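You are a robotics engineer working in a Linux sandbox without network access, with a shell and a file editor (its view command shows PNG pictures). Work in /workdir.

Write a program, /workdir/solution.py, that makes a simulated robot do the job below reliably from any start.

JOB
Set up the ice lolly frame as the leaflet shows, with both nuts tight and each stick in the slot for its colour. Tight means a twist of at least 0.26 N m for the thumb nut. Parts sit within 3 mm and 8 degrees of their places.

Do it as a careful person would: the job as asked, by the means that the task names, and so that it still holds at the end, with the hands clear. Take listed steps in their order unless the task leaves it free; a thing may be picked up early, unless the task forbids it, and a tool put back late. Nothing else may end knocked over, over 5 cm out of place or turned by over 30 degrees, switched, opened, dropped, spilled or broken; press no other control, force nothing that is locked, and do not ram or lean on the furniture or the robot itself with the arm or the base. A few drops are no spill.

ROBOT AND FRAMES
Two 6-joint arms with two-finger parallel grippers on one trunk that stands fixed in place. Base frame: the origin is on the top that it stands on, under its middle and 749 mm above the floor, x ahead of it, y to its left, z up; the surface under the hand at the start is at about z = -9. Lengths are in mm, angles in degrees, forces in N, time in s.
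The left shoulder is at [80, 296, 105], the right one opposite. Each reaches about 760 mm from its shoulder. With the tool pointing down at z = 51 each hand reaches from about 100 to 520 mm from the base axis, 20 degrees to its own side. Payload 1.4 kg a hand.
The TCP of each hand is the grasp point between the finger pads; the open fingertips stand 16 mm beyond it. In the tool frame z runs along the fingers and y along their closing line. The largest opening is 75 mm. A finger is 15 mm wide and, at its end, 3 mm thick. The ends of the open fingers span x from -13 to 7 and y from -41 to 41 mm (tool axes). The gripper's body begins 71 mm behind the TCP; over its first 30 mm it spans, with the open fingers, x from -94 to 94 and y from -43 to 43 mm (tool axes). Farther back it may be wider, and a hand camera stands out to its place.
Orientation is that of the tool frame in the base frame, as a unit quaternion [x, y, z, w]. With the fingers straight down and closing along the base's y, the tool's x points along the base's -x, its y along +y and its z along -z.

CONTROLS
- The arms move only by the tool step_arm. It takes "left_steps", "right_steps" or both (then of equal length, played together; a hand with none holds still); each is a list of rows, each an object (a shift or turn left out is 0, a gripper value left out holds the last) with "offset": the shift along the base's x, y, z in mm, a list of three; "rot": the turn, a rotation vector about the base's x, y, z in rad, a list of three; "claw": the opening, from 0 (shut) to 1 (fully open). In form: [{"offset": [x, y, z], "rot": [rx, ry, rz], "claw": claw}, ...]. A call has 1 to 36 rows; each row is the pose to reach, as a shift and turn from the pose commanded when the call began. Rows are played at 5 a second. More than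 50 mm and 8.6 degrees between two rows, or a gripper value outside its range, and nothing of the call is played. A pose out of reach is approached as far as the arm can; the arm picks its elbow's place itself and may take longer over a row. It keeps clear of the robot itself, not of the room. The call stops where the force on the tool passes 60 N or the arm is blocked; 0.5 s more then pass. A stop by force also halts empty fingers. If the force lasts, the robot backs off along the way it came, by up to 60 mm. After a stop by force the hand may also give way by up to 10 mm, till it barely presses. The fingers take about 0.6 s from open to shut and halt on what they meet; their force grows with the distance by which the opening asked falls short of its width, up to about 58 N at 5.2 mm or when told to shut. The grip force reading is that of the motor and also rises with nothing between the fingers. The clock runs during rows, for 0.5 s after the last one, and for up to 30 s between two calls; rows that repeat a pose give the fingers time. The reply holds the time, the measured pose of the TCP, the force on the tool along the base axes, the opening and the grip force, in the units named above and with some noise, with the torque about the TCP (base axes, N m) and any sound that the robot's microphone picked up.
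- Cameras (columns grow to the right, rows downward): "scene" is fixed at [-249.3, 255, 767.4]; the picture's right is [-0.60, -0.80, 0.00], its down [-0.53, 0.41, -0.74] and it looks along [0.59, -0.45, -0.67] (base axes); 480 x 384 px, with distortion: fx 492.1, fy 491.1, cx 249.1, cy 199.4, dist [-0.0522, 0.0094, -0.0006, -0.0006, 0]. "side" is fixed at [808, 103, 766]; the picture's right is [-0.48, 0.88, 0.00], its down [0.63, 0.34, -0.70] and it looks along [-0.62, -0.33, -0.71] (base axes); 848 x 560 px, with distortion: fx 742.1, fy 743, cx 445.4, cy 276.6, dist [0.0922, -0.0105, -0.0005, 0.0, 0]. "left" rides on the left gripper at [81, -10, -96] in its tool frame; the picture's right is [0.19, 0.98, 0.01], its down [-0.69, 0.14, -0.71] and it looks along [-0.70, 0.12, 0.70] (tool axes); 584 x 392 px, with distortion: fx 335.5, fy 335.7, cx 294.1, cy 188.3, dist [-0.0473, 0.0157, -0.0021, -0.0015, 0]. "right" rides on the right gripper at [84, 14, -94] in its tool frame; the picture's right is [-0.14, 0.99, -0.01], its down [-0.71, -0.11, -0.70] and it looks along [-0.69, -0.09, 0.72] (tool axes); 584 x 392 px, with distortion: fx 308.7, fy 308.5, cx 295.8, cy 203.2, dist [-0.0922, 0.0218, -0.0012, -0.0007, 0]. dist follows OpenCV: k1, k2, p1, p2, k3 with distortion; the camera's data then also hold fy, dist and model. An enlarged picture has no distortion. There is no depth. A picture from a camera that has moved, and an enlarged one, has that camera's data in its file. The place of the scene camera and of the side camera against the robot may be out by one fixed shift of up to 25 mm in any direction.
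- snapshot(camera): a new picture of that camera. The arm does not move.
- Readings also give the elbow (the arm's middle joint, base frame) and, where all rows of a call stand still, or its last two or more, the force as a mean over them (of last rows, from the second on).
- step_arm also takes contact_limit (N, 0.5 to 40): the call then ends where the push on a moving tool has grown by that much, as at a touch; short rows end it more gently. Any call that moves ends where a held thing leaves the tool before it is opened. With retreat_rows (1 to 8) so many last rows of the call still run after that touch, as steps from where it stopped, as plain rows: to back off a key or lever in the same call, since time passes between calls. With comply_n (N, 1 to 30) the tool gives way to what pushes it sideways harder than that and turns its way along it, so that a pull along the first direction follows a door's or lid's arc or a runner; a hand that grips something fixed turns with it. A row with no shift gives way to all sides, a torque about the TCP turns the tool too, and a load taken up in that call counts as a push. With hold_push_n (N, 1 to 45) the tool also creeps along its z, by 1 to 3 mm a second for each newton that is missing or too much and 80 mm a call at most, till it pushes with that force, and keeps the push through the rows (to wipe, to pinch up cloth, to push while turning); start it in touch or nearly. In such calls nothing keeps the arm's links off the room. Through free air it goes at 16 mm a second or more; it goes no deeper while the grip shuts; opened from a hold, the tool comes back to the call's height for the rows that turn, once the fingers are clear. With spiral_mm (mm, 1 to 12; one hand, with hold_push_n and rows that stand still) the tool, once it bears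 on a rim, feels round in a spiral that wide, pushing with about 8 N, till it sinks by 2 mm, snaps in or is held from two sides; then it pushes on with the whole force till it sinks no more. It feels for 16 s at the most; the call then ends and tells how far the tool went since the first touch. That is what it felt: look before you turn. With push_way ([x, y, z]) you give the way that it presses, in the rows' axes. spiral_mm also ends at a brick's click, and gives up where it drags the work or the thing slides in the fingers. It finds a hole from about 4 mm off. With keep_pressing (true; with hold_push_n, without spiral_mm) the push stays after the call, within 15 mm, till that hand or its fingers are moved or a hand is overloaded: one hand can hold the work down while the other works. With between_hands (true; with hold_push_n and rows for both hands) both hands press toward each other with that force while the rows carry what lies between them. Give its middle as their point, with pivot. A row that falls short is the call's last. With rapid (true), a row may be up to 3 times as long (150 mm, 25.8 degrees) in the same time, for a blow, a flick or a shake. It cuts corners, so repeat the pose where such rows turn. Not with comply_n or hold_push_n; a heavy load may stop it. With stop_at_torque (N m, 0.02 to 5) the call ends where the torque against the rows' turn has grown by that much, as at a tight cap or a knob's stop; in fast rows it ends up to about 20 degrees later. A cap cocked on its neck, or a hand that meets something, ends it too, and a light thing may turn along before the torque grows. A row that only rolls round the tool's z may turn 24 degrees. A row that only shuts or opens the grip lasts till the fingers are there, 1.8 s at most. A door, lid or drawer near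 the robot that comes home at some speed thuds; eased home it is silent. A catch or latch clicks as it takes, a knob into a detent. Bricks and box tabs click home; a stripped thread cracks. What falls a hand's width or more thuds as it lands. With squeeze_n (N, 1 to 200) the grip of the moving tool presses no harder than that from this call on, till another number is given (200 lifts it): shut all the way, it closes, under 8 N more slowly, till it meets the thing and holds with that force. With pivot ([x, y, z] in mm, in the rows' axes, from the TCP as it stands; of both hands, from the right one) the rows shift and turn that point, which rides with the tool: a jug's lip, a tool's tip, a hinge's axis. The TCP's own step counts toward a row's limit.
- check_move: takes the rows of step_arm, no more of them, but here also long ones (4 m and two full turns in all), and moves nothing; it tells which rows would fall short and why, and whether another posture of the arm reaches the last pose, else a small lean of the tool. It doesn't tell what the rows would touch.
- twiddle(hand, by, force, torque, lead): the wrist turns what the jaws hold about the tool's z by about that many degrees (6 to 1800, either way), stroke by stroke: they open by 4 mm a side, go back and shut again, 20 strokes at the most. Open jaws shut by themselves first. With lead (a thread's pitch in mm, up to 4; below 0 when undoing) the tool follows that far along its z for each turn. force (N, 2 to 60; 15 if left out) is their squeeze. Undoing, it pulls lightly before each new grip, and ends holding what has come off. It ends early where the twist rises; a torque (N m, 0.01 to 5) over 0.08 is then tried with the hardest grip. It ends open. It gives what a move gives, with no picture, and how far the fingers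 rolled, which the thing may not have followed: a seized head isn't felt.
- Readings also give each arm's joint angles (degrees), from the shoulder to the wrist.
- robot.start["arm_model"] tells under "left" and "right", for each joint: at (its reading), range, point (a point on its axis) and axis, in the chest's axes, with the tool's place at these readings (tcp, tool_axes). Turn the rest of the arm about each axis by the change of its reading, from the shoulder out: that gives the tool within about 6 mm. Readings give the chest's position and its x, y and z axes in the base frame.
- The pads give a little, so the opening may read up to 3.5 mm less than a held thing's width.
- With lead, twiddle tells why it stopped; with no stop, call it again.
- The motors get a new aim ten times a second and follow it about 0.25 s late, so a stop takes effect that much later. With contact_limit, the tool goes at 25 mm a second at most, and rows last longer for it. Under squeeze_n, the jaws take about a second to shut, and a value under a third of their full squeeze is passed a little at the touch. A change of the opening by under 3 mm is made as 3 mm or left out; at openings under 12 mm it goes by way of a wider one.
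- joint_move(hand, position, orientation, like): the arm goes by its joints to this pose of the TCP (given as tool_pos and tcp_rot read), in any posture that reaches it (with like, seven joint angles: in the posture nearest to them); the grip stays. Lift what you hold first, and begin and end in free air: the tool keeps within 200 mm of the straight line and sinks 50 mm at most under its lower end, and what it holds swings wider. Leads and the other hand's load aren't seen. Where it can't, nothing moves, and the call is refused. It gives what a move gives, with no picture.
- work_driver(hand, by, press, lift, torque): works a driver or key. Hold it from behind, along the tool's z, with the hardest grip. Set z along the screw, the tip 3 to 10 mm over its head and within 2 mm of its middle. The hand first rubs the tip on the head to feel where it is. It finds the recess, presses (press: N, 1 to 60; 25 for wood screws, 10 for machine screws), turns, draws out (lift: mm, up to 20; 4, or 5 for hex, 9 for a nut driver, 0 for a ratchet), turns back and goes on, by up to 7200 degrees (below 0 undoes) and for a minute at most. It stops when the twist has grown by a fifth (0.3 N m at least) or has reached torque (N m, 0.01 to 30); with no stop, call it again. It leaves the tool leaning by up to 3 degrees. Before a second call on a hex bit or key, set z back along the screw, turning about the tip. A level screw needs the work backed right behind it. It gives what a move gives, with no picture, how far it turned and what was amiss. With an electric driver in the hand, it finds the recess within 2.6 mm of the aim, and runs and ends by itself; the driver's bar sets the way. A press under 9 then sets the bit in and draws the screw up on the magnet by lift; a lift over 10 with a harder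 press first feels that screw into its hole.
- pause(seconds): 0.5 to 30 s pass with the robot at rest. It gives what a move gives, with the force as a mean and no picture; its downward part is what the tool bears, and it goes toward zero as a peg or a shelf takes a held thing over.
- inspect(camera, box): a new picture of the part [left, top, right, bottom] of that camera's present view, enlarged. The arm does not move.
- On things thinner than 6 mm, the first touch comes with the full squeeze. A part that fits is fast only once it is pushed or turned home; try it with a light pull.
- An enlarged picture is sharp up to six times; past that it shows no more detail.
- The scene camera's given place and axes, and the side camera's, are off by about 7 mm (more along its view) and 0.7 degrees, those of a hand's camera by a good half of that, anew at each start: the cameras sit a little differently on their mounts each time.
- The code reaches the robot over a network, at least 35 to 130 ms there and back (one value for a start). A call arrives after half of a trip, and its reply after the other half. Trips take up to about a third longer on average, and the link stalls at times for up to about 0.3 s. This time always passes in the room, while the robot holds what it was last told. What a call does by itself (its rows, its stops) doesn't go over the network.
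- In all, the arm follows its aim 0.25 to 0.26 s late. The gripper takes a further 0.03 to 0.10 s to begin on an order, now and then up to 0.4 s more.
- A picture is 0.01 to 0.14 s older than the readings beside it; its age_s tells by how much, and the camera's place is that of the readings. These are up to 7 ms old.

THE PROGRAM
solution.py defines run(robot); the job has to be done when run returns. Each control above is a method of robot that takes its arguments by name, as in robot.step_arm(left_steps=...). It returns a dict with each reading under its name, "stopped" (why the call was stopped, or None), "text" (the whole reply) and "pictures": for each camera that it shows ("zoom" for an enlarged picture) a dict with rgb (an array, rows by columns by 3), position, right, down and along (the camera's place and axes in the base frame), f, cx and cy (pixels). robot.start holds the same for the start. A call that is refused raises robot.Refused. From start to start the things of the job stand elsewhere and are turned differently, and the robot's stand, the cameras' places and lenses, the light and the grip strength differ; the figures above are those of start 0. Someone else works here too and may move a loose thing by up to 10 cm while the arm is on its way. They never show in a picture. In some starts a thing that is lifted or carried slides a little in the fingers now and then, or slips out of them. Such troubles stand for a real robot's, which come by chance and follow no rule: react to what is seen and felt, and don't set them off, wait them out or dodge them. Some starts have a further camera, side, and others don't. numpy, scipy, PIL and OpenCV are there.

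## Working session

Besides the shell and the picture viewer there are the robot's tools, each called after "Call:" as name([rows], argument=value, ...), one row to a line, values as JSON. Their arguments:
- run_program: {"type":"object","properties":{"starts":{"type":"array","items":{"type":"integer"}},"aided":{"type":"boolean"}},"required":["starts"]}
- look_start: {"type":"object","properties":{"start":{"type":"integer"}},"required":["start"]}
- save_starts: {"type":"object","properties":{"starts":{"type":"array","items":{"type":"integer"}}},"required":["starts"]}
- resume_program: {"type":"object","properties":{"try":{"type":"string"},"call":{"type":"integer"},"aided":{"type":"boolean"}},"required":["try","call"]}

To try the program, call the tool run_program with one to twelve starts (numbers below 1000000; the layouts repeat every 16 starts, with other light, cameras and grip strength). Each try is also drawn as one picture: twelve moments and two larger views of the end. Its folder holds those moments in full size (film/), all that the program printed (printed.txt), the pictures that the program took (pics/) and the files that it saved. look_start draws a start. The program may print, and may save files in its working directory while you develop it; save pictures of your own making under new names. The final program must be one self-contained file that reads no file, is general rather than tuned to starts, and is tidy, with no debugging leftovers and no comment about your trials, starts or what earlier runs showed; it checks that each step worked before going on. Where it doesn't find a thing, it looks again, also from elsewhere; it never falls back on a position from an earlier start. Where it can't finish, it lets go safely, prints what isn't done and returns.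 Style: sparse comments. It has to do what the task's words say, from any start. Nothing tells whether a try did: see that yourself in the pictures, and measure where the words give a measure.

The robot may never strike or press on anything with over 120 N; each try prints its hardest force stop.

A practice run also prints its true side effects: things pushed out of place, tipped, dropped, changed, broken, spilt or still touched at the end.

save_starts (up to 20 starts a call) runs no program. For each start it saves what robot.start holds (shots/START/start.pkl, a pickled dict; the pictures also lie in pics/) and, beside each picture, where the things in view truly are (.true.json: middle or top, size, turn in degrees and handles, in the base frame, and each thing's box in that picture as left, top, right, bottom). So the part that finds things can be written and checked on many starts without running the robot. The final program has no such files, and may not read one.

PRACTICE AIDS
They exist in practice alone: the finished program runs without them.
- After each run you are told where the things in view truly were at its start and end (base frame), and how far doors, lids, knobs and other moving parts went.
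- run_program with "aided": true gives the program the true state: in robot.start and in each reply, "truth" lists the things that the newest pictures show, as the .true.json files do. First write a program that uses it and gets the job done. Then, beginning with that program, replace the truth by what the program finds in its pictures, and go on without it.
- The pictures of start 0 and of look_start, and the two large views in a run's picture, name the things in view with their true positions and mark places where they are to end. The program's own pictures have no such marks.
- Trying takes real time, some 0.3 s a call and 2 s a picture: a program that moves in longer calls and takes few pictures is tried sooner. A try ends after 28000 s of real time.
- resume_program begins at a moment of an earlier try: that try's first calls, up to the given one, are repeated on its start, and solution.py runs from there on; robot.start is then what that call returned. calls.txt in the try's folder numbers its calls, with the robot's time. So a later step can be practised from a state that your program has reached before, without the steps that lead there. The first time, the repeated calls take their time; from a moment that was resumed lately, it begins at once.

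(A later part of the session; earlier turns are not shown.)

```bash
cd /workdir; cat src/d_motion.py src/e_survey.py
```

```text
# ---------------------------------------------------------------- free motion

TRUNK = [Round(0, 80, 60), Solid([(x + dx, dy, z) for x, z in ((-10, 80), (-110, 500)) for dx in (-35, 35) for dy in (-30, 30)])]
ARM_FOOT = [block(38, 102, 0, 20), Round(20, 150, 48)]
PARKED = np.array([-50.0, -30, 95, 80, 90, 0])


class Mover:
    """Moves the arms clear of the things, the robot and each other."""

    def __init__(self, world, arms):
        self.world, self.arms = world, arms
        self.postures = world.random.uniform((-115, -45, 35, 25, 35, -112), (115, 55, 150, 85, 145, 112), (9000, 6))
        self.visited, self.blanks = {arm: [arm.q] for arm in arms}, {}

    def balls(self, arm, width):
        balls = hand_balls(width, arm.mount[:3, 3])
        if thing := arm.held:
            points = np.vstack([part for solid in thing.solids for part in (solid.corners[::2], solid.fixed[::3, :3])])
            balls = np.vstack([balls, np.c_[carry(thing.seat, points * self.world.scale), np.zeros(len(points))]])
        return balls

    def clearance(self, arm, q, balls, ignore=()):
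        """For each posture, the least distance from the balls to anything but the table."""
        tools, _, joints = arm.true_chain(q)
        points, radii = carry(tools, balls[:, :3]), np.tile(balls[:, 3], (len(q), 1))
        gaps = np.full(radii.shape, 30.0)
        bodies = [(self.world.placing(t), t.solids) for t in self.world.things if t is not arm.held and t not in ignore]
        bodies += [(np.eye(4), TRUNK)] + [(frame((*a.points[0, :2], 0)), ARM_FOOT) for a in self.arms]
        for placing, solids in bodies:
            corners = carry(placing, np.vstack([solid.corners for solid in solids]))
            near = np.maximum(corners.min(0) - points, points - corners.max(0)).max(-1) < radii + 30
            local = carry(inv(placing), points[near])
            gaps[near] = np.minimum(gaps[near], np.min([solid.distance(local) for solid in solids], 0) - radii[near])
        gaps = gaps.min(1)
        other = next(a for a in self.arms if a is not arm)
        tool, _, bends = other.true_chain(other.q)
        limbs = [(joints[:, 1:2], joints[:, 2:3], 38), (bends[1], bends[2], 60), (bends[2], bends[3], 70),
                 (bends[3], tool[:3, 3], 110)]
        for a, b, radius in limbs:
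            part = np.clip(((points - a) * (b - a)).sum(-1, keepdims=True) / ((b - a) ** 2).sum(-1, keepdims=True), 0, 1)
            gaps = np.minimum(gaps, (norm(points - a - part * (b - a), axis=-1) - radius - radii).min(1))
        return gaps

    def headroom(self, arm, q, balls):
        """Height of the lowest ball, and the distance kept from the row of leaning leaflets."""
        points = carry(arm.true_chain(q)[0], balls[:, :3])
        leaflets = self.world.all("leaflet")
        local = carry(inv(leaflets[0].pose if leaflets else frame((320, 0, 0), (0, 0, -90))), points)
        beside = np.clip(abs(local[..., 0]) - 300, 0, 80) * bool(leaflets)
        ahead = 0.5 * local[..., 2] - 0.87 * (local[..., 1] + beside)
        return (points[..., 2] - balls[:, 3]).min(-1), (ahead - balls[:, 3]).min(-1)

    def lookouts(self, arm):
        """Postures that are well above everything."""
        height, ahead = self.headroom(arm, self.postures, self.balls(arm, arm.width)[::-3])
        return self.postures[(height > (150 if arm.calibrated else 170)) & (ahead > 20)]

    def route(self, arm, goal, width):
        balls = self.balls(arm, max(arm.width, width or 0))
        ends = np.array([arm.aim, goal])
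        wanted = np.minimum((14, 120, 10), np.min([self.clearance(arm, ends, balls), *self.headroom(arm, ends, balls)], 1) - 2)

        def free(a, b):
            path = arm.sweep(a, b, 10, 3)
            return (np.min([self.clearance(arm, path, balls), *self.headroom(arm, path, balls)], 1) > wanted).all()

        if free(*ends):
            return [goal]
        for spread in (8, 16, 30):
            shifts = self.world.random.normal(size=(40, 6)) * spread * (0.3, 1, 1, 1, 1, 0.6) + spread * np.array([0, -1, 0, -1, 0, 0])
            for shift in shifts[np.argsort(norm(shifts, axis=1))]:
                for stops in (ends.mean(0)[None] + shift, ends + shift):
                    stops = [ends[0], *np.clip(stops, arm.limits[0] + 2, arm.limits[1] - 2), goal]
                    if all(free(a, b) for a, b in zip(stops, stops[1:])):
                        return stops[1:]
        raise Trouble(f"no free way for the {arm.side} arm")

    def travel(self, arm, goal, width=None):
        stops = [arm.aim, *self.route(arm, goal, width)]
        pace = (22, 5.5) if arm.held else (32, 7.5)
        path = np.vstack([arm.aim] + [arm.sweep(a, b, *pace) for a, b in zip(stops, stops[1:])])
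        eased = np.vstack([0.7 * path[0] + 0.3 * path[1], path[1:-1], 0.3 * path[-2] + 0.7 * goal, goal])
        arm.run(eased, width)
        if abs(arm.q - goal).max() > 4:
            note("short", arm.q, goal, arm.reply["text"][:200])  #D
            arm.aim = arm.q.copy()
            raise Trouble(f"the {arm.side} arm fell short")

    def draw_back(self, arm):
        """Lifts the hand and draws it toward its own shoulder."""
        folded = np.array([arm.q[0], -20, 95, 72, 90, arm.q[5]])
        arm.run(arm.sweep(arm.aim, folded, 20), 0)
        self.blanks[arm] = arm.look()

    def park(self, arm):
        if abs(arm.aim - PARKED).max() > 1:
            self.travel(arm, PARKED)

    def make_way(self, arm):
        self.park(next(a for a in self.arms if a is not arm))

    def vantage(self, arm, points, weights=1.0, novelty=0.3):
        """Goes where the camera shows most of the points, from a new side if it can, and looks."""
        postures, blank = self.lookouts(arm), self.blanks[arm]
        cameras = arm.true_chain(postures)[0] @ arm.eye()
        local = carry(inv(cameras), points)
        pixels, distance = blank.project(carry(blank.pose, local))[0], norm(local, axis=-1)
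        seen = blank.inside(pixels, 12) & blank.at(blank.clear, pixels)
        steep = (cameras[:, None, 2, 3] - points[:, 2]) / distance
        worth = seen * np.minimum(1, 380 / distance) ** 2 * np.minimum(1, steep / 0.65) ** 2
        weights = np.broadcast_to(weights, len(points))
        apart = norm((postures[:, None] - self.visited[arm]) / (40, 30, 30, 20, 25, 60), axis=-1)
        marks = worth @ weights / max((worth @ weights).max(), 1e-6) + novelty * np.minimum(apart.min(1) / 3, 1)
        marks -= abs(postures - arm.q).max(1) / 1500 + (apart.min(1) < 0.3)
        best = postures[np.argsort(-marks)[:60]]
        best = best[self.clearance(arm, best, self.balls(arm, arm.width)) > 25]
        if not len(best):
            raise Trouble(f"the {arm.side} arm has nowhere to look from")
        self.visited[arm].append(best[0])
        self.travel(arm, best[0], None if arm.held else 0)
        return arm.look()


# ---------------------------------------------------------------- finding the parts

KIT = [("mould", None, 6), ("nut", None, 2)] + [("stick", colour, 2) for colour in COLOURS]


def on_table(shift, yaw, height=0.01):
    return (*np.broadcast_to(shift, 2), height, 0.01, 0.01, yaw)


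def level(thing):
    """Stands a thing squarely on the table if it nearly is; tells whether it is."""
    if flat := lean(thing.pose) < (3 if thing.kind in ("mould", "nut") else 1.5) and abs(thing.pose[2, 3]) < 2:
        thing.pose = frame(thing.pose[:3, 3] * (1, 1, 0), (0, 0, heading(thing.pose[:3, 0])))
    return flat


def table_grid(centre, radius, step):
    steps = np.arange(-radius, radius + 1, step)
    return np.stack(np.meshgrid(centre[0] + steps, centre[1] + steps, 0), -1)[:, :, 0]


class Survey:
    def __init__(self, world, mover):
        self.world, self.mover = world, mover

    def blue_bar(self, view):
        """Pose and length of the longest blue bar on the table."""
        mask = np.uint8((view.paint["blue"] > 0.5) & view.clear)
        bars = [(0, None)]
        for contour in cv2.findContours(mask, cv2.RETR_EXTERNAL, cv2.CHAIN_APPROX_NONE)[0]:
            (x, y), (a, b), angle = cv2.minAreaRect(np.float32(view.on_level(contour[:, 0], 8)[:, :2]))
            if 35 < min(a, b) < 85 and 110 < max(a, b) < 430 and norm(view.pose[:2, 3] - (x, y)) < 420 and len(contour) > 150:
                bars.append((max(a, b), frame((x, y, 0), (0, 0, (angle + 90 * (a < b)) % 180 - 180))))
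        return max(bars, key=lambda bar: bar[0])

    def find_rack(self):
        """Scans the table for the rack and starts the calibration of the arm that saw it."""
        for spot in [(x, y) for x in (220, 350) for y in (-190, 190, -20, 20, -430, 430)]:
            arm = min(self.mover.arms, key=lambda a: norm(a.points[0, :2] - spot))
            self.mover.make_way(arm)
            points = table_grid(spot, 160, 40).reshape(-1, 3) * (0.5, 1, 1) + (spot[0] / 2, 0, 0)
            for _ in range(3):
                view = self.mover.vantage(arm, points, novelty=0.1)
                length, pose = self.blue_bar(view)
                note("blue bar", length)  #D
                if pose is None:
                    break
                points = carry(pose, oblong(0, 0, 210, 45, step=30)[:, :3])
                ends = view.project(carry(pose, [(end * (length / 2 + 10), 0, 8) for end in (-1, 1)]))[0]
                shown = view.inside(ends) & view.at(view.clear, ends)
                if length > 200 and shown.any():
                    self.world.things = [Thing("rack", pose @ frame((shown @ (-1, 1) * (length / 2 - 156), 0, 0)))]
                    calibration = Calibration(self.world, arm, anchored=False)
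                    if calibration.add(view) and calibration.add(self.mover.vantage(arm, points)):
                        return calibration
                    self.world.things, self.world.scale, arm.errors = [], 1.0, 0 * SPREAD
        raise Trouble("the rack was not found")

    def study(self, calibration, points, count, novelty=0.5):
        for _ in range(2 * count + 2):
            count -= calibration.add(self.mover.vantage(calibration.arm, points, novelty=novelty))
            if count == 0:
                return
        raise Trouble(f"the {calibration.arm.side} arm could not be calibrated")

    def find_large(self, calibration, kind, guess):
        world, pitch = self.world, 100.6 if kind == "leaflet" else 42 * self.world.scale
        for spread in (30, 30, 60, 60, 100, 100):
            thing, fits = Thing(kind, guess), []
            views = sorted(calibration.views, key=lambda view: -len(world.outline(view, thing)))[:5]
            world.fit(views[:3], thing, on_table(spread, 4 + spread / 10))
            # The patterns repeat, so the neighbouring matches are tried too.
            for thing.pose in thing.pose @ frame(np.outer((0, -1, 1), (pitch, 0, 0))):
                fits.append((world.fit(views, thing, on_table((8, 3), 1)), thing.pose))
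            quality, thing.pose = max(fits, key=first)
            note("large", kind, np.array([f[0] for f in fits]), untwist(thing.pose))  #D
            if quality > (0.55 if kind == "stand" else 0.66):
                world.things.append(thing)
                calibration.polish()
                return thing
            self.study(calibration, carry(guess, oblong(0, 20, 150 + spread, 30 + spread, step=30)[:, :3]), 1)
        raise Trouble(f"the {kind} was not found")

    def find_round(self, views, kind, grid):
        """Upright moulds or nuts that are not known yet, best first."""
        world, found = self.world, []
        for spot in world.spots(views, kind, None, grid)[:24]:
            taken = [t for t in world.things + [t for _, t in found] if t.kind in ("mould", "nut")]
            if all(norm(t.pose[:2, 3] - spot[:2]) > 22 for t in taken):
                thing = Thing(kind, frame(spot))
                best = sorted(views, key=lambda v: -len(world.outline(v, thing)) / norm(v.pose[:3, 3] - spot))[:3]
                quality = world.fit(best, thing, on_table(3, 0.01))
                note("round", kind, quality, thing.pose[:2, 3]) if quality > 0.45 else 0  #D
                if quality > 0.55:
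                    found.append((quality, thing))
        return [thing for _, thing in sorted(found, key=lambda pair: -pair[0])]

    def find_sticks(self, views, grid):
        """The six sticks in a row, with their holder."""
        world = self.world
        spots = [(colour, spot) for colour in COLOURS for spot in world.spots(views, "stick", colour, grid)[:6]]
        for (_, a), (_, b) in product(spots, spots):
            if abs(norm(b - a) / world.scale - 170) > 15:
                continue
            row = [min(spots, key=lambda s: norm(s[1] - place)) for place in np.linspace(a, b, 6)]
            places = np.array([spot for _, spot in row])
            if abs(places - np.linspace(a, b, 6)).max() < 9 and sorted(colour for colour, _ in row) == sorted(COLOURS * 2):
                holder = Thing("holder", frame(places.mean(0), (0, 0, heading(b - a))))
                sticks = [Thing("stick", frame(spot + (0, 0, 6 * world.scale), (0, 0, heading(b - a) + 90)), colour)
                          for colour, spot in row]
                world.things += [holder, *sticks]
                for stick in sticks:
                    best = sorted(views, key=lambda v: -len(world.outline(v, stick)) / norm((v.pose - stick.pose)[:3, 3]))[:4]
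                    quality = world.fit(best, stick, (2.5, 2.5, 0.01, 1, 1, 4))
                    note("stick", stick, quality, untwist(stick.pose))  #D
                return

    def find_small(self, calibration):
        world, stand = self.world, self.world.all("stand")[0]
        grid = table_grid(stand.pose[:3, 3] - (70, 0, 0), 480, 4)
        cells = grid[::10, ::10].reshape(-1, 3)
        along, across, _ = carry(inv(stand.pose), cells).T
        weights = (np.exp(-((abs(along) - 270) / 130) ** 2) + 0.03) * (across < 160) * (cells[:, 0] > 0)
        cells, weights = cells[weights > 0] + (0, 0, 30), weights[weights > 0]
        for look in range(20):
            view = self.mover.vantage(calibration.arm, cells, weights, novelty=0.25)
            calibration.add(view)
            pixels, depth = view.project(cells)
            weights = weights * np.where(view.inside(pixels, 15) & view.at(view.clear, pixels) & (depth < 520), 0.4, 1)
            if look < 5 or look % 2 == 0:
                continue
            if not world.all("stick"):
                self.find_sticks(calibration.views, grid)
            for kind, _, count in KIT[:2]:
                if missing := count - len(world.all(kind)):
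                    world.things += self.find_round(calibration.views, kind, grid)[:missing]
            calibration.polish()
            if len(world.all("mould") + world.all("nut") + world.all("stick")) == 14:
                return
        raise Trouble("not all moulds, nuts and sticks were found")

    def explore(self):
        world = self.world
        calibration = self.find_rack()
        rack = world.things[0]
        self.study(calibration, carry(rack.pose, oblong(0, 0, 190, 45, step=30)[:, :3]), 2, 0.25)
        self.study(calibration, carry(rack.pose, table_grid((0, 100), 150, 30).reshape(-1, 3)), 3)
        leaflet = self.find_large(calibration, "leaflet", rack.pose @ frame((0, 265, 0)))
        stand = self.find_large(calibration, "stand", leaflet.pose @ frame((0, -150, 0)))
        self.find_large(calibration, "cover", leaflet.pose @ frame((0, -55, 0)))
        self.study(calibration, world.corners(stand)[::4], 4, 0.8)
        calibration.arm.calibrated = True
        self.find_small(calibration)
        return calibration.arm

    def calibrate(self, arm):
        """Calibrates the second arm against the things whose places are known."""
        calibration = Calibration(self.world, arm, anchored=True)
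        points = np.vstack([self.world.corners(thing)[::8] for thing in calibration.landmarks() if thing.kind != "leaflet"])
        self.study(calibration, self.world.corners(self.world.all("stand")[0])[::4], 3, 0.2)
        self.study(calibration, points, 8, 1.2)
        calibration.polish()
        arm.calibrated = True

    def close_views(self, arm, thing, count):
        views = []
        for _ in range(count):
            corners = self.world.corners(thing)
            self.mover.vantage(arm, corners[::3], novelty=0.5)
            views.append(arm.look(np.vstack([corners - 10, corners + 10])))
        return views

    def measure_stand(self, arm):
        stand, views = self.world.all("stand")[0], []
        level(stand)
        before = stand.pose  #D
        for x in (-POST_X, POST_X) * 2:
            end = carry(self.world.placing(stand), list(product((0.6 * x, 1.1 * x), (-34, 34), (0, 60, POST_TOP))))
            self.mover.vantage(arm, end)
            views.append(arm.look(end))
        quality = self.world.fit(views, stand, on_table(3, 1.5))
        note("   measured", quality, untwist(inv(before) @ stand.pose), stand.sd)  #D
        if quality < 0.55:
            self.find_again(arm, stand)

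    def find_again(self, arm, thing):
        """Looks for a part that was moved or dropped: nearby and as it stood, then farther and lying any way."""
        world, last, views = self.world, thing.pose, []
        centre = world.corners(thing).mean(0)
        rests = world.rests(thing.kind)
        anyhow = np.vstack([spin(np.array(turns)) @ rest for rest, (_, turns) in zip(rests, RESTS[thing.kind])])
        as_before = spin(heading(last[:3, 0]))[None] @ rests[0]
        for radius, attitudes in ((120, as_before), (120, anyhow), (240, anyhow), (420, anyhow)):
            thing.pose = up(-1000)
            places = table_grid(centre, radius, 60).reshape(-1, 3)
            places, weights = places[norm(places - centre * (1, 1, 0), axis=1) < radius + 20], 1.0
            guesses = []
            for _ in range(2 + radius // 200):
                view = self.mover.vantage(arm, places, weights)
                pixels, depth = view.project(places)
                seen = view.inside(pixels, -20) & view.at(view.clear, pixels) & (depth < 600)
                views, weights = views + [view], weights * np.where(seen, 0.3, 1)
                guesses += world.scan(view, thing.kind, places[seen | (len(attitudes) == 1)], attitudes)[:5]
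            found = []
            for thing.pose in guesses:
                quality = world.fit(views[-4:], thing, (4, 4, 3, 2, 2, 4), frame(world.corners(thing).mean(0)))
                if quality > 0.45 and self.is_new(thing):
                    found.append((quality, thing.pose))
            note("again", thing, radius, len(guesses), [round(float(f[0]), 2) for f in found])  #D
            for _, thing.pose in sorted(found, key=first, reverse=True)[:2]:
                quality = world.fit(self.close_views(arm, thing, 2), thing, (3, 3, 3, 3, 3, 4), frame(world.corners(thing).mean(0)))
                note("   close", quality, untwist(thing.pose))  #D
                truth(thing)  #D
                if quality > SEEN and self.is_new(thing):
                    level(thing)
                    return
        thing.pose = last
        raise Trouble(f"the {thing} was not found again")

    def is_seated(self, views, thing, seat):
        """Tells whether the views show a part in its seat; if so, it counts as part of the stand."""
        stand = self.world.all("stand")[0]
        thing.rest_on(None)
        thing.pose = place = stand.pose @ seat
        middle = self.world.corners(thing).mean(0)
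        quality = self.world.fit(views, thing, (1.2, 1.2, 1, 0.7, 0.7, 3 * (thing.kind == "stick") + 0.3), frame(middle))
        miss = untwist(frame(-middle) @ thing.pose @ inv(place) @ frame(middle))
        note("   seated", quality, miss)  #D
        truth(thing)  #D
        thing.pose = place
        if seated := quality > SEEN and abs(miss[:3]).max() < 3 and norm(miss[3:]) < 8:
            thing.rest_on(stand)
        return seated

    def is_new(self, thing):
        """Tells whether a find lies in the open and is not a part that is known already."""
        middle = self.world.corners(thing).mean(0)
        if self.world.hidden(np.array([0, middle[1], 400]), middle[None], self.world.all("leaflet"), 0).any():
            return False
        return all(t is thing or norm(self.world.corners(t).mean(0) - middle) > 14 for t in self.world.all(thing.kind))

    def read_leaflet(self, arm):
        """The sticks' colours from left to right, out of the leaflet's view from above."""
        plan = self.world.all("leaflet")[0].pose @ PLAN_VIEW
        around = carry(plan, oblong(0, 0, 55, 25, step=20)[:, :3])
        patches = carry(plan, [[(x + dx, dy, 0) for dx in (-3, -1, 1, 3) for dy in (-2, -1, 0, 1, 2)] for x in PLAN_SCALE * PLACES])
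        for _ in range(5):
            self.mover.vantage(arm, around)
            view = arm.look(around)
            votes = np.array([view.at(view.paint[colour], view.project(patches)[0]).mean(1) for colour in COLOURS])
            order = [COLOURS[i] for i in votes.argmax(0)]
            note("leaflet", order, votes.max(0))  #D
            if sorted(order) == sorted(COLOURS * 2) and (votes.max(0) > np.maximum(0.15, 0.75 * votes.sum(0))).all():
                return order
        raise Trouble("the leaflet could not be read")
```

```bash
cd /workdir; cat src/f_hand.py
```

```text
# ---------------------------------------------------------------- handling

DOWN = frame(turn=(0, 180, 0))
TIPS = [(-6, 0, 16), (7, 0, 16)]
TOUCH = 11
# The least torque reading of a tight nut, in N m: 0.26 and the wrist's own friction.
LEAST_TORQUE = 0.38
# Width between the pads, turn of the closing line from the part's y, level that the fingertips stay above, squeeze,
# turns that leave the part the same, tilts of the hand about the closing line, play at the mouth of its seat.
Grip = namedtuple("Grip", "width turn level force turns tilts play")
LEANS = (0, 10, 20, 30, 40, 52, 64, 84, -10, -20, -30, -40, -52, -64, -84)
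GRIPS = {
    "rack": Grip(48, 0, 0, 200, TWO_WAYS, (0,), (0.7, 0.7)),
    "cover": Grip(48, 0, 0, 200, TWO_WAYS, (0,), (0.7, 0.7)),
    "mould": Grip(33, 0, 63, 30, ANY_WAY, LEANS, (2, 2)),
    "nut": Grip(27, 0, 1.5, 30, ANY_WAY, (0, 10, 20, 30, -10, -20), (0.7, 0.7)),
    "stick": Grip(14, 90, 68, 25, TWO_WAYS, LEANS, (1.2, 2.8)),
}


def spans(marks):
    """For each of the turns all round, how far the hand can go on clockwise."""
    return 10 * np.cumprod([np.roll(marks > 0, k) for k in range(23)], 0)[1:].sum(0)


class Handler:
    """Picks parts up and sets them down, looking at each stage."""

    def __init__(self, world, mover):
        self.world, self.mover = world, mover

    def grasps(self, kind, tilt):
        """The tool's poses in the part's frame."""
        grip = GRIPS[kind]
        tool = spin(grip.turn) @ DOWN @ frame(turn=(0, -tilt, 0)) @ up(-3 if kind == "stick" and tilt < 45 else -10)
        return spin(grip.turns) @ up(grip.level * self.world.scale + 1.4 - carry(tool, TIPS)[:, 2].min()) @ tool

    def opening(self, thing):
        return GRIPS[thing.kind].width * self.world.scale + 13

    def rate(self, arm, thing, tools, rise):
        """How well the arm can come down to each tool pose from that far above; 0 if it cannot."""
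        q, room = arm.solve(up(np.array([0, 0.25, 1]) * rise)[:, None] @ tools)
        room, marks = room.min(0), np.zeros(len(tools))
        balls = hand_balls(self.opening(thing), arm.mount[:3, 3])
        if (able := room > 0.5).any():
            q = q[:, able].reshape(-1, 6)
            height, ahead = self.mover.headroom(arm, q, balls)
            gap = np.minimum(self.mover.clearance(arm, q, balls, [thing]), ahead) * (height > 0.4)
            marks[able] = (1 - np.exp(-room[able] / 5)) * (1 - np.exp(-(gap.reshape(3, -1).min(0) - 0.5).clip(0) / 5))
        return marks

    def plan(self, arm, thing, source, target, rise):
        """The best grasp for taking a thing from one pose to another, after its merit."""
        options = []
        for tilt in GRIPS[thing.kind].tilts:
            grasps = self.grasps(thing.kind, tilt)
            picks = self.rate(arm, thing, source @ grasps, 45)
            places = self.rate(arm, thing, target @ grasps, rise) if picks.any() else picks
            options.append((picks.max() * places.max() * (1 - abs(tilt) / 130), grasps[picks.argmax()]))
        return max(options, key=first)

    def go(self, arm, tool, width=None):
        q, room = arm.solve(tool)
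        if room < 0:
            raise Trouble(f"the {arm.side} arm does not reach")
        self.mover.travel(arm, q, width)

    def lift(self, arm, height):
        """Raises the hand by that much, or as far as it goes."""
        start = arm.true_chain(arm.aim)[0]
        poses = between(start, up(height) @ start, 7)
        if (able := arm.solve(poses, np.tile(arm.aim, (len(poses), 1)))[1] > 0).any():
            arm.follow(poses[able])

    def sight(self, arm, thing):
        """Takes one more look at a loose part and corrects its place."""
        before, views = thing.pose, [arm.look(self.world.corners(thing))]
        if level(thing):
            quality = self.world.fit(views, thing, on_table(2.5, 1 if thing.kind in PLATES else 0.01, 0.6))
        elif thing.kind == "stick" and lean(thing.pose) < 10:
            thing.pose = frame(before[:3, 3], (0, 0, heading(before[:3, 0])))
            quality = self.world.fit(views, thing, (2, 2, 0.1, 0.5, 1, 3), thing.pose @ up(60))
        else:
            quality = self.world.fit(views, thing, (2, 2, 0.5, 1, 1, 3), frame(self.world.corners(thing).mean(0)))
        note("   sight", thing, quality, untwist(inv(before) @ thing.pose))  #D
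        if quality < SEEN:
            truth(thing)  #D
            thing.pose = before
            raise Lost(thing)

    def feel_hold(self, arm):
        thing = arm.held
        if arm.width < 0.5 * GRIPS[thing.kind].width:
            arm.held = None
            thing.rest_on(None)
            raise Lost(thing)

    def check_hold(self, arm, view=None):
        """Measures how the held part lies in the hand: about as it was gripped, or else as it has slid."""
        self.feel_hold(arm)
        thing, before, fits = arm.held, arm.held.seat, []
        pivot = frame((arm.pose @ up(10))[:3, 3], (0, 0, heading(arm.pose[:3, 1]) - 90))
        corners = self.world.corners(thing)
        view = view or arm.look(np.vstack([corners - 5, corners + 5]))
        for handicap, spread in ((0, (1.2, 0.6, 0.4, 0.7, 3, 0.7)), (0.05, (3, 0.6, 6, 1.5, 12, 2))):
            thing.seat = arm.gripped
            fits.append((self.world.fit([view], thing, spread, pivot) - handicap, thing.seat, handicap))
        quality, thing.seat, slid = max(fits, key=first)
        note("   hold", thing, arm.width, np.array([f[0] for f in fits]), untwist(inv(pivot) @ thing.pose @ inv(arm.pose @ arm.gripped) @ pivot), "SLID" * bool(slid))  #D
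        if quality < SEEN - 0.05:
            thing.seat = before
            raise Lost(thing)
        if slid:
            arm.gripped = thing.seat

    def pick(self, arm, thing, grasp):
        note("pick", thing, arm.side, untwist(thing.pose), "tilt", lean(grasp @ DOWN))  #D
        tool = thing.pose @ grasp
        above = self.world.corners(thing)[:, 2].max() + 3 - carry(tool, TIPS)[:, 2].min()
        self.go(arm, up(max(above + 10, 45 + 30 * min(tool[2, 0], 0))) @ tool, self.opening(thing))
        for height in (above, 0):
            self.sight(arm, thing)
            tool = up(height) @ thing.pose @ grasp
            if arm.glide(tool, 5, contact_limit=TOUCH):
                raise Trouble(f"the hand met something on its way to the {thing}")
        self.sight(arm, thing)
        if norm((thing.pose @ grasp - tool)[:3, 3]) > 3:
            raise Trouble(f"the {thing} has shifted")
        arm.settle(thing.pose @ grasp, TIPS, 0.8, 3)
        arm.jaws(0, GRIPS[thing.kind].force)
        note("   shut", arm.width, untwist(inv(thing.pose @ grasp) @ arm.pose), feel(arm))  #D
        arm.held = thing
        thing.rest_on(arm)
        arm.gripped = thing.seat = frame((0, -carry(thing.seat, grasp[None, :3, 3])[0, 1], 0)) @ thing.seat
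        self.feel_hold(arm)
        self.lift(arm, 45)
        self.check_hold(arm)

    def sight_stand(self, views, seat):
        stand = self.world.all("stand")[0]
        level(stand)
        before = stand.pose
        quality = self.world.fit(views, stand, (2, 2, 0.4, 0.02, 0.02, 0.02), stand.pose @ seat)
        note("   stand", quality, untwist(inv(before @ seat) @ stand.pose @ seat), stand.sd)  #D
        if quality < 0.55:
            stand.pose = before
            raise Lost(stand)

    def present(self, arm, seat, entry):
        """Brings the held part over its seat, which it enters that far above; returns the seat as it is to be turned."""
        thing, stand = arm.held, self.world.all("stand")[0]
        seats = seat @ spin(GRIPS[thing.kind].turns)
        marks = self.rate(arm, thing, stand.pose @ seats @ inv(thing.seat), entry + 10)
        if thing.kind == "nut":
            marks *= np.minimum(spans(marks) + 10, 150) ** 2
        if not marks.any():
            raise Trouble(f"the {thing} cannot be set in as it is held")
        seat = seats[marks.argmax()]
        hover = stand.pose @ seat @ up(entry + 10) @ inv(thing.seat)
        if thing.kind in PLATES:
            asides = frame(np.outer((130, -160, 105, -135, 0), hover[:3, 0] * (1, 1, 0)) - 55 * stand.pose[:3, 1]) @ hover
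            q, room = arm.solve(asides)
            self.go(arm, asides[((room > 1) & (self.mover.clearance(arm, q, self.mover.balls(arm, arm.width)) > 7)).argmax()])
            view = arm.look()
            self.check_hold(arm, view)
            self.sight_stand([view], seat)
            arm.glide(stand.pose @ seat @ up(entry + 10) @ inv(thing.seat), 12)
        else:
            self.go(arm, hover)
            self.check_hold(arm)
            around = carry(stand.pose @ seat, list(product((-35, 35), (-35, 35), (entry - 15, entry + 15))))
            self.sight_stand([arm.look(around)], seat)
        return seat

    def enter(self, arm, mouth):
        """Feeds the held part a little way past the pose where it enters; tells whether it went."""
        thing = arm.held
        depth, reach = 12 if thing.kind in ("mould", "stick") else 6.5, POST_X * self.world.scale * (thing.kind in PLATES)
        ends = np.array([(-reach, 0, 0), (reach, 0, 0)])

        def feed(pose):
            arm.glide(pose @ up(-depth) @ inv(thing.seat), 1.5, contact_limit=TOUCH)
            self.check_hold(arm)
            note("   entered", carry(inv(mouth) @ thing.pose, ends).ravel(), feel(arm))  #D
            return carry(inv(mouth) @ thing.pose, ends)[:, 2] < -0.55 * depth

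        arm.glide(mouth @ up(5) @ inv(thing.seat), 4)
        self.check_hold(arm)
        arm.glide(mouth @ up(2) @ inv(thing.seat), 2)
        arm.settle(mouth @ up(2) @ inv(thing.seat), carry(thing.seat, ends), 0.8 * min(GRIPS[thing.kind].play), 5)
        inside = feed(mouth)
        if inside.sum() == 1:
            # One post is in: swing the plate about it until the other hole drops over its post.
            end = ends[inside][0]
            hinge = mouth @ frame(carry(inv(mouth) @ thing.pose, [end])[0] * (1, 1, 0))
            for angle in (0, 0.25, -0.25, 0.5, -0.5, 0.75, -0.75, 1, -1):
                swung = hinge @ spin(angle) @ frame(-end)
                arm.glide(swung @ up(-4) @ inv(thing.seat), 0.7)
                note("   swing", angle, carry(inv(mouth) @ thing.pose, ends).ravel(), feel(arm))  #D
                if carry(inv(mouth) @ thing.pose, [-end])[0, 2] < -2.5 and feed(swung).all():
                    return True
        return inside.all()

    def lower(self, arm, seat):
        """Lets the entered part down to its seat; tells whether it got there."""
        thing, stand = arm.held, self.world.all("stand")[0]
        if thing.kind in PLATES:
            stand.pose = stand.pose @ seat @ twist(untwist(inv(stand.pose @ seat) @ thing.pose) * (0.7, 0.7, 0, 0, 0, 0.7)) @ inv(seat)
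        for attempt in range(4):
            wobble = twist(self.world.random.normal(size=6) * (0.5, 0.5, 0, 0, 0, 0.15) * (attempt > 0))
            arm.glide(stand.pose @ seat @ wobble @ up(-0.5) @ inv(thing.seat), 4, contact_limit=TOUCH + attempt)
            self.feel_hold(arm)
            note("   down", untwist(inv(stand.pose @ seat) @ thing.pose), feel(arm))  #D
            if (inv(stand.pose @ seat) @ thing.pose)[2, 3] < 1.5 + attempt / 2:
                return True
            self.lift(arm, 2)
            self.check_hold(arm)
        return False

    def insert(self, arm, seat, entry):
        """Tries the seat where it was seen, then in a spiral around that."""
        thing, stand = arm.held, self.world.all("stand")[0]
        for attempt in range(6):
            shift = spin(137 * attempt - 47)[:2, 0] * GRIPS[thing.kind].play * attempt ** 0.5
            guess = seat @ frame((*shift, 0))
            note("  attempt", attempt)  #D
            if self.enter(arm, stand.pose @ guess @ up(entry)) and self.lower(arm, guess):
                return
        raise Trouble(f"the {thing} does not go in")

    def let_go(self, arm, base):
        thing = arm.held
        arm.jaws(self.opening(thing))
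        arm.held = None
        thing.rest_on(base)
        self.lift(arm, 40)

    def set_down(self, arm, poses):
        """Lays the held part on the table in the handiest of the poses."""
        thing = arm.held
        poses = np.vstack([pose @ spin(GRIPS[thing.kind].turns) for pose in poses])
        marks = self.rate(arm, thing, poses @ inv(thing.seat), 30)
        if not marks.any():
            poses = frame(poses[:, :3, 3] * (1, 1, 0), np.outer(np.arange(len(poses)) * 37, (0, 0, 1)))
            marks = self.rate(arm, thing, poses @ inv(thing.seat), 30)
        tool = poses[marks.argmax()] @ inv(thing.seat)
        self.go(arm, up(30) @ tool)
        arm.glide(up(-1) @ tool, 3, contact_limit=TOUCH)
        note("   set down", untwist(thing.pose), feel(arm))  #D
        self.let_go(arm, None)

    def wind(self, arm, centre, angle, **options):
        """Turns the hand clockwise about a post, following its thread; tells whether the torque stopped it."""
        angles = np.linspace(0, angle, int(abs(angle) / 8) + 2)[1:]
        helix = frame(centre) @ up(-angles / 360 * PITCH * self.world.scale) @ spin(-angles) @ frame(-centre)
        return arm.follow(helix @ arm.true_chain(arm.aim)[0], **options)

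    def start_thread(self, arm):
        nut = arm.held
        centre = nut.pose[:3, 3]
        marks = self.rate(arm, nut, frame(centre) @ spin(ANY_WAY) @ frame(-centre) @ arm.pose, 5)
        self.wind(arm, centre, min(spans(marks)[0], 130), stop_at_torque=0.3)

    def stroke(self, arm, nut):
        """The longest clockwise stroke on a nut: its merit, its angle, and its first grasp in the room's axes."""
        options = []
        for tilt in GRIPS["nut"].tilts:
            grasps = up(2) @ self.grasps("nut", tilt)
            angles = spans(self.rate(arm, nut, frame(nut.pose[:3, 3]) @ grasps, 4))
            options.append((angles.max() * (1 - abs(tilt) / 130), angles.max(), grasps[angles.argmax()]))
        return max(options, key=first)

    def tighten(self, arm, nut, torque, room):
        """Turns on in small steps, bearing down so that the stand stays; tells whether the nut took the torque."""
        arm.jaws(0)
        stand, axis, start = nut.base, frame(nut.pose[:3, 3]), arm.true_chain(arm.aim)[0]
        readings, press, before = [0, 0], 1.5, None
        for angle in np.arange(3, room, 3):
            arm.follow(np.array([axis @ up(-press) @ spin(-angle) @ inv(axis) @ start] * 2))
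            readings.append(arm.torque)
            note("   tighten", angle, press, feel(arm), heading(stand.pose[:3, 0]))  #D
            if np.mean(readings[-2:]) > torque or arm.torque > 1.4 * torque:
                break
            if angle > 10 and max(readings[-2:]) < 0.14:
                break
            if arm.torque > 0.2:
                self.world.fit([arm.look()], stand, on_table(1, 2, 0.3), axis)
                before = stand.pose if before is None else before
                if untwist(inv(before) @ stand.pose)[5] < -1.2:
                    press, before = press + 2.5, stand.pose
                if press > 8:
                    torque = min(torque, LEAST_TORQUE)
                    break
        arm.run(arm.q)
        if press > 8 and np.mean(readings[-2:]) < torque:
            raise Trouble("the stand turns with the nut")
        return np.mean(readings[-2:]) > torque or readings[-1] > 1.4 * torque

    def back_off(self, arm, nut, angle, turned, span):
        """Undoes the gripped nut by an angle, from where the hand stands in its stroke."""
        centre = nut.pose[:3, 3]
        while angle > 0:
            part = min(angle, span)
            if part > turned:
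                arm.jaws(self.opening(nut))
                self.wind(arm, centre, part - turned)
                arm.jaws(0)
            self.wind(arm, centre, -part)
            angle, turned = angle - part, 0

    def screw(self, arm, nut, torque, ease):
        """Runs a nut down with a light grip, stroke by stroke, till it takes the torque; then eases it by an angle."""
        _, span, grasp = self.stroke(arm, nut)
        if span < 50:
            raise Trouble("the nut cannot be turned where it stands")

        def turned():
            return (20 - heading((arm.pose @ inv(grasp))[:3, 0])) % 360 - 20

        grasps = spin(-np.arange(0, span, 10)) @ grasp
        best = self.rate(arm, nut, frame(nut.pose[:3, 3]) @ grasps, 25).argmax()
        self.go(arm, frame(nut.pose[:3, 3] + (0, 0, 25)) @ grasps[best], self.opening(nut))
        self.sight_nut(arm, nut, 3)
        if arm.glide(frame(nut.pose[:3, 3]) @ grasps[best], 5, contact_limit=TOUCH):
            raise Trouble("the hand met something on its way to the nut")
        stiff = False
        for _ in range(3200 // (span - 15)):
            self.wind(arm, nut.pose[:3, 3], -turned())
            self.sight_nut(arm, nut, 1.5)
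            centre, gap = nut.pose[:3, 3], nut.seat[2, 3] - COVER_TOP * self.world.scale
            arm.glide(frame(centre) @ grasp)
            arm.jaws(0, 20)
            if arm.width < 0.8 * GRIPS["nut"].width:
                raise Lost(nut.base)
            stiff = (stiff and gap < 1) or self.wind(arm, centre, span - 15, stop_at_torque=0.18) or arm.torque > 0.17
            note("   stroke", turned(), gap, stiff, arm.width, feel(arm))  #D
            tight = stiff and self.tighten(arm, nut, torque, span - turned())
            jammed, stiff = tight and gap > 3.5, stiff and turned() > span - 10
            nut.pose = nut.pose @ up(-turned() / 360 * PITCH)
            if tight:
                self.back_off(arm, nut, 200 if jammed else ease, turned(), span)
            arm.jaws(self.opening(nut))
            if tight and not jammed:
                self.wind(arm, centre, 10 * best - turned())
                return self.lift(arm, 30)
        raise Trouble("the nut does not get tight")

    def sight_nut(self, arm, nut, spread):
        """Corrects a nut's height on its post, and the stand's place by it."""
        stand, before = nut.base, nut.pose
        quality = self.world.fit([arm.look(self.world.corners(nut))], nut, on_table(spread, 0.01, 0.7))
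        shift = frame((nut.pose - before)[:3, 3] * (1, 1, 0))
        note("   nut", quality, (nut.pose - before)[:3, 3])  #D
        truth(self.world.all("cover")[0])  #D
        if quality < SEEN:
            nut.pose = before
            raise Lost(stand)
        nut.pose = inv(shift) @ nut.pose
        stand.pose = shift @ stand.pose
```

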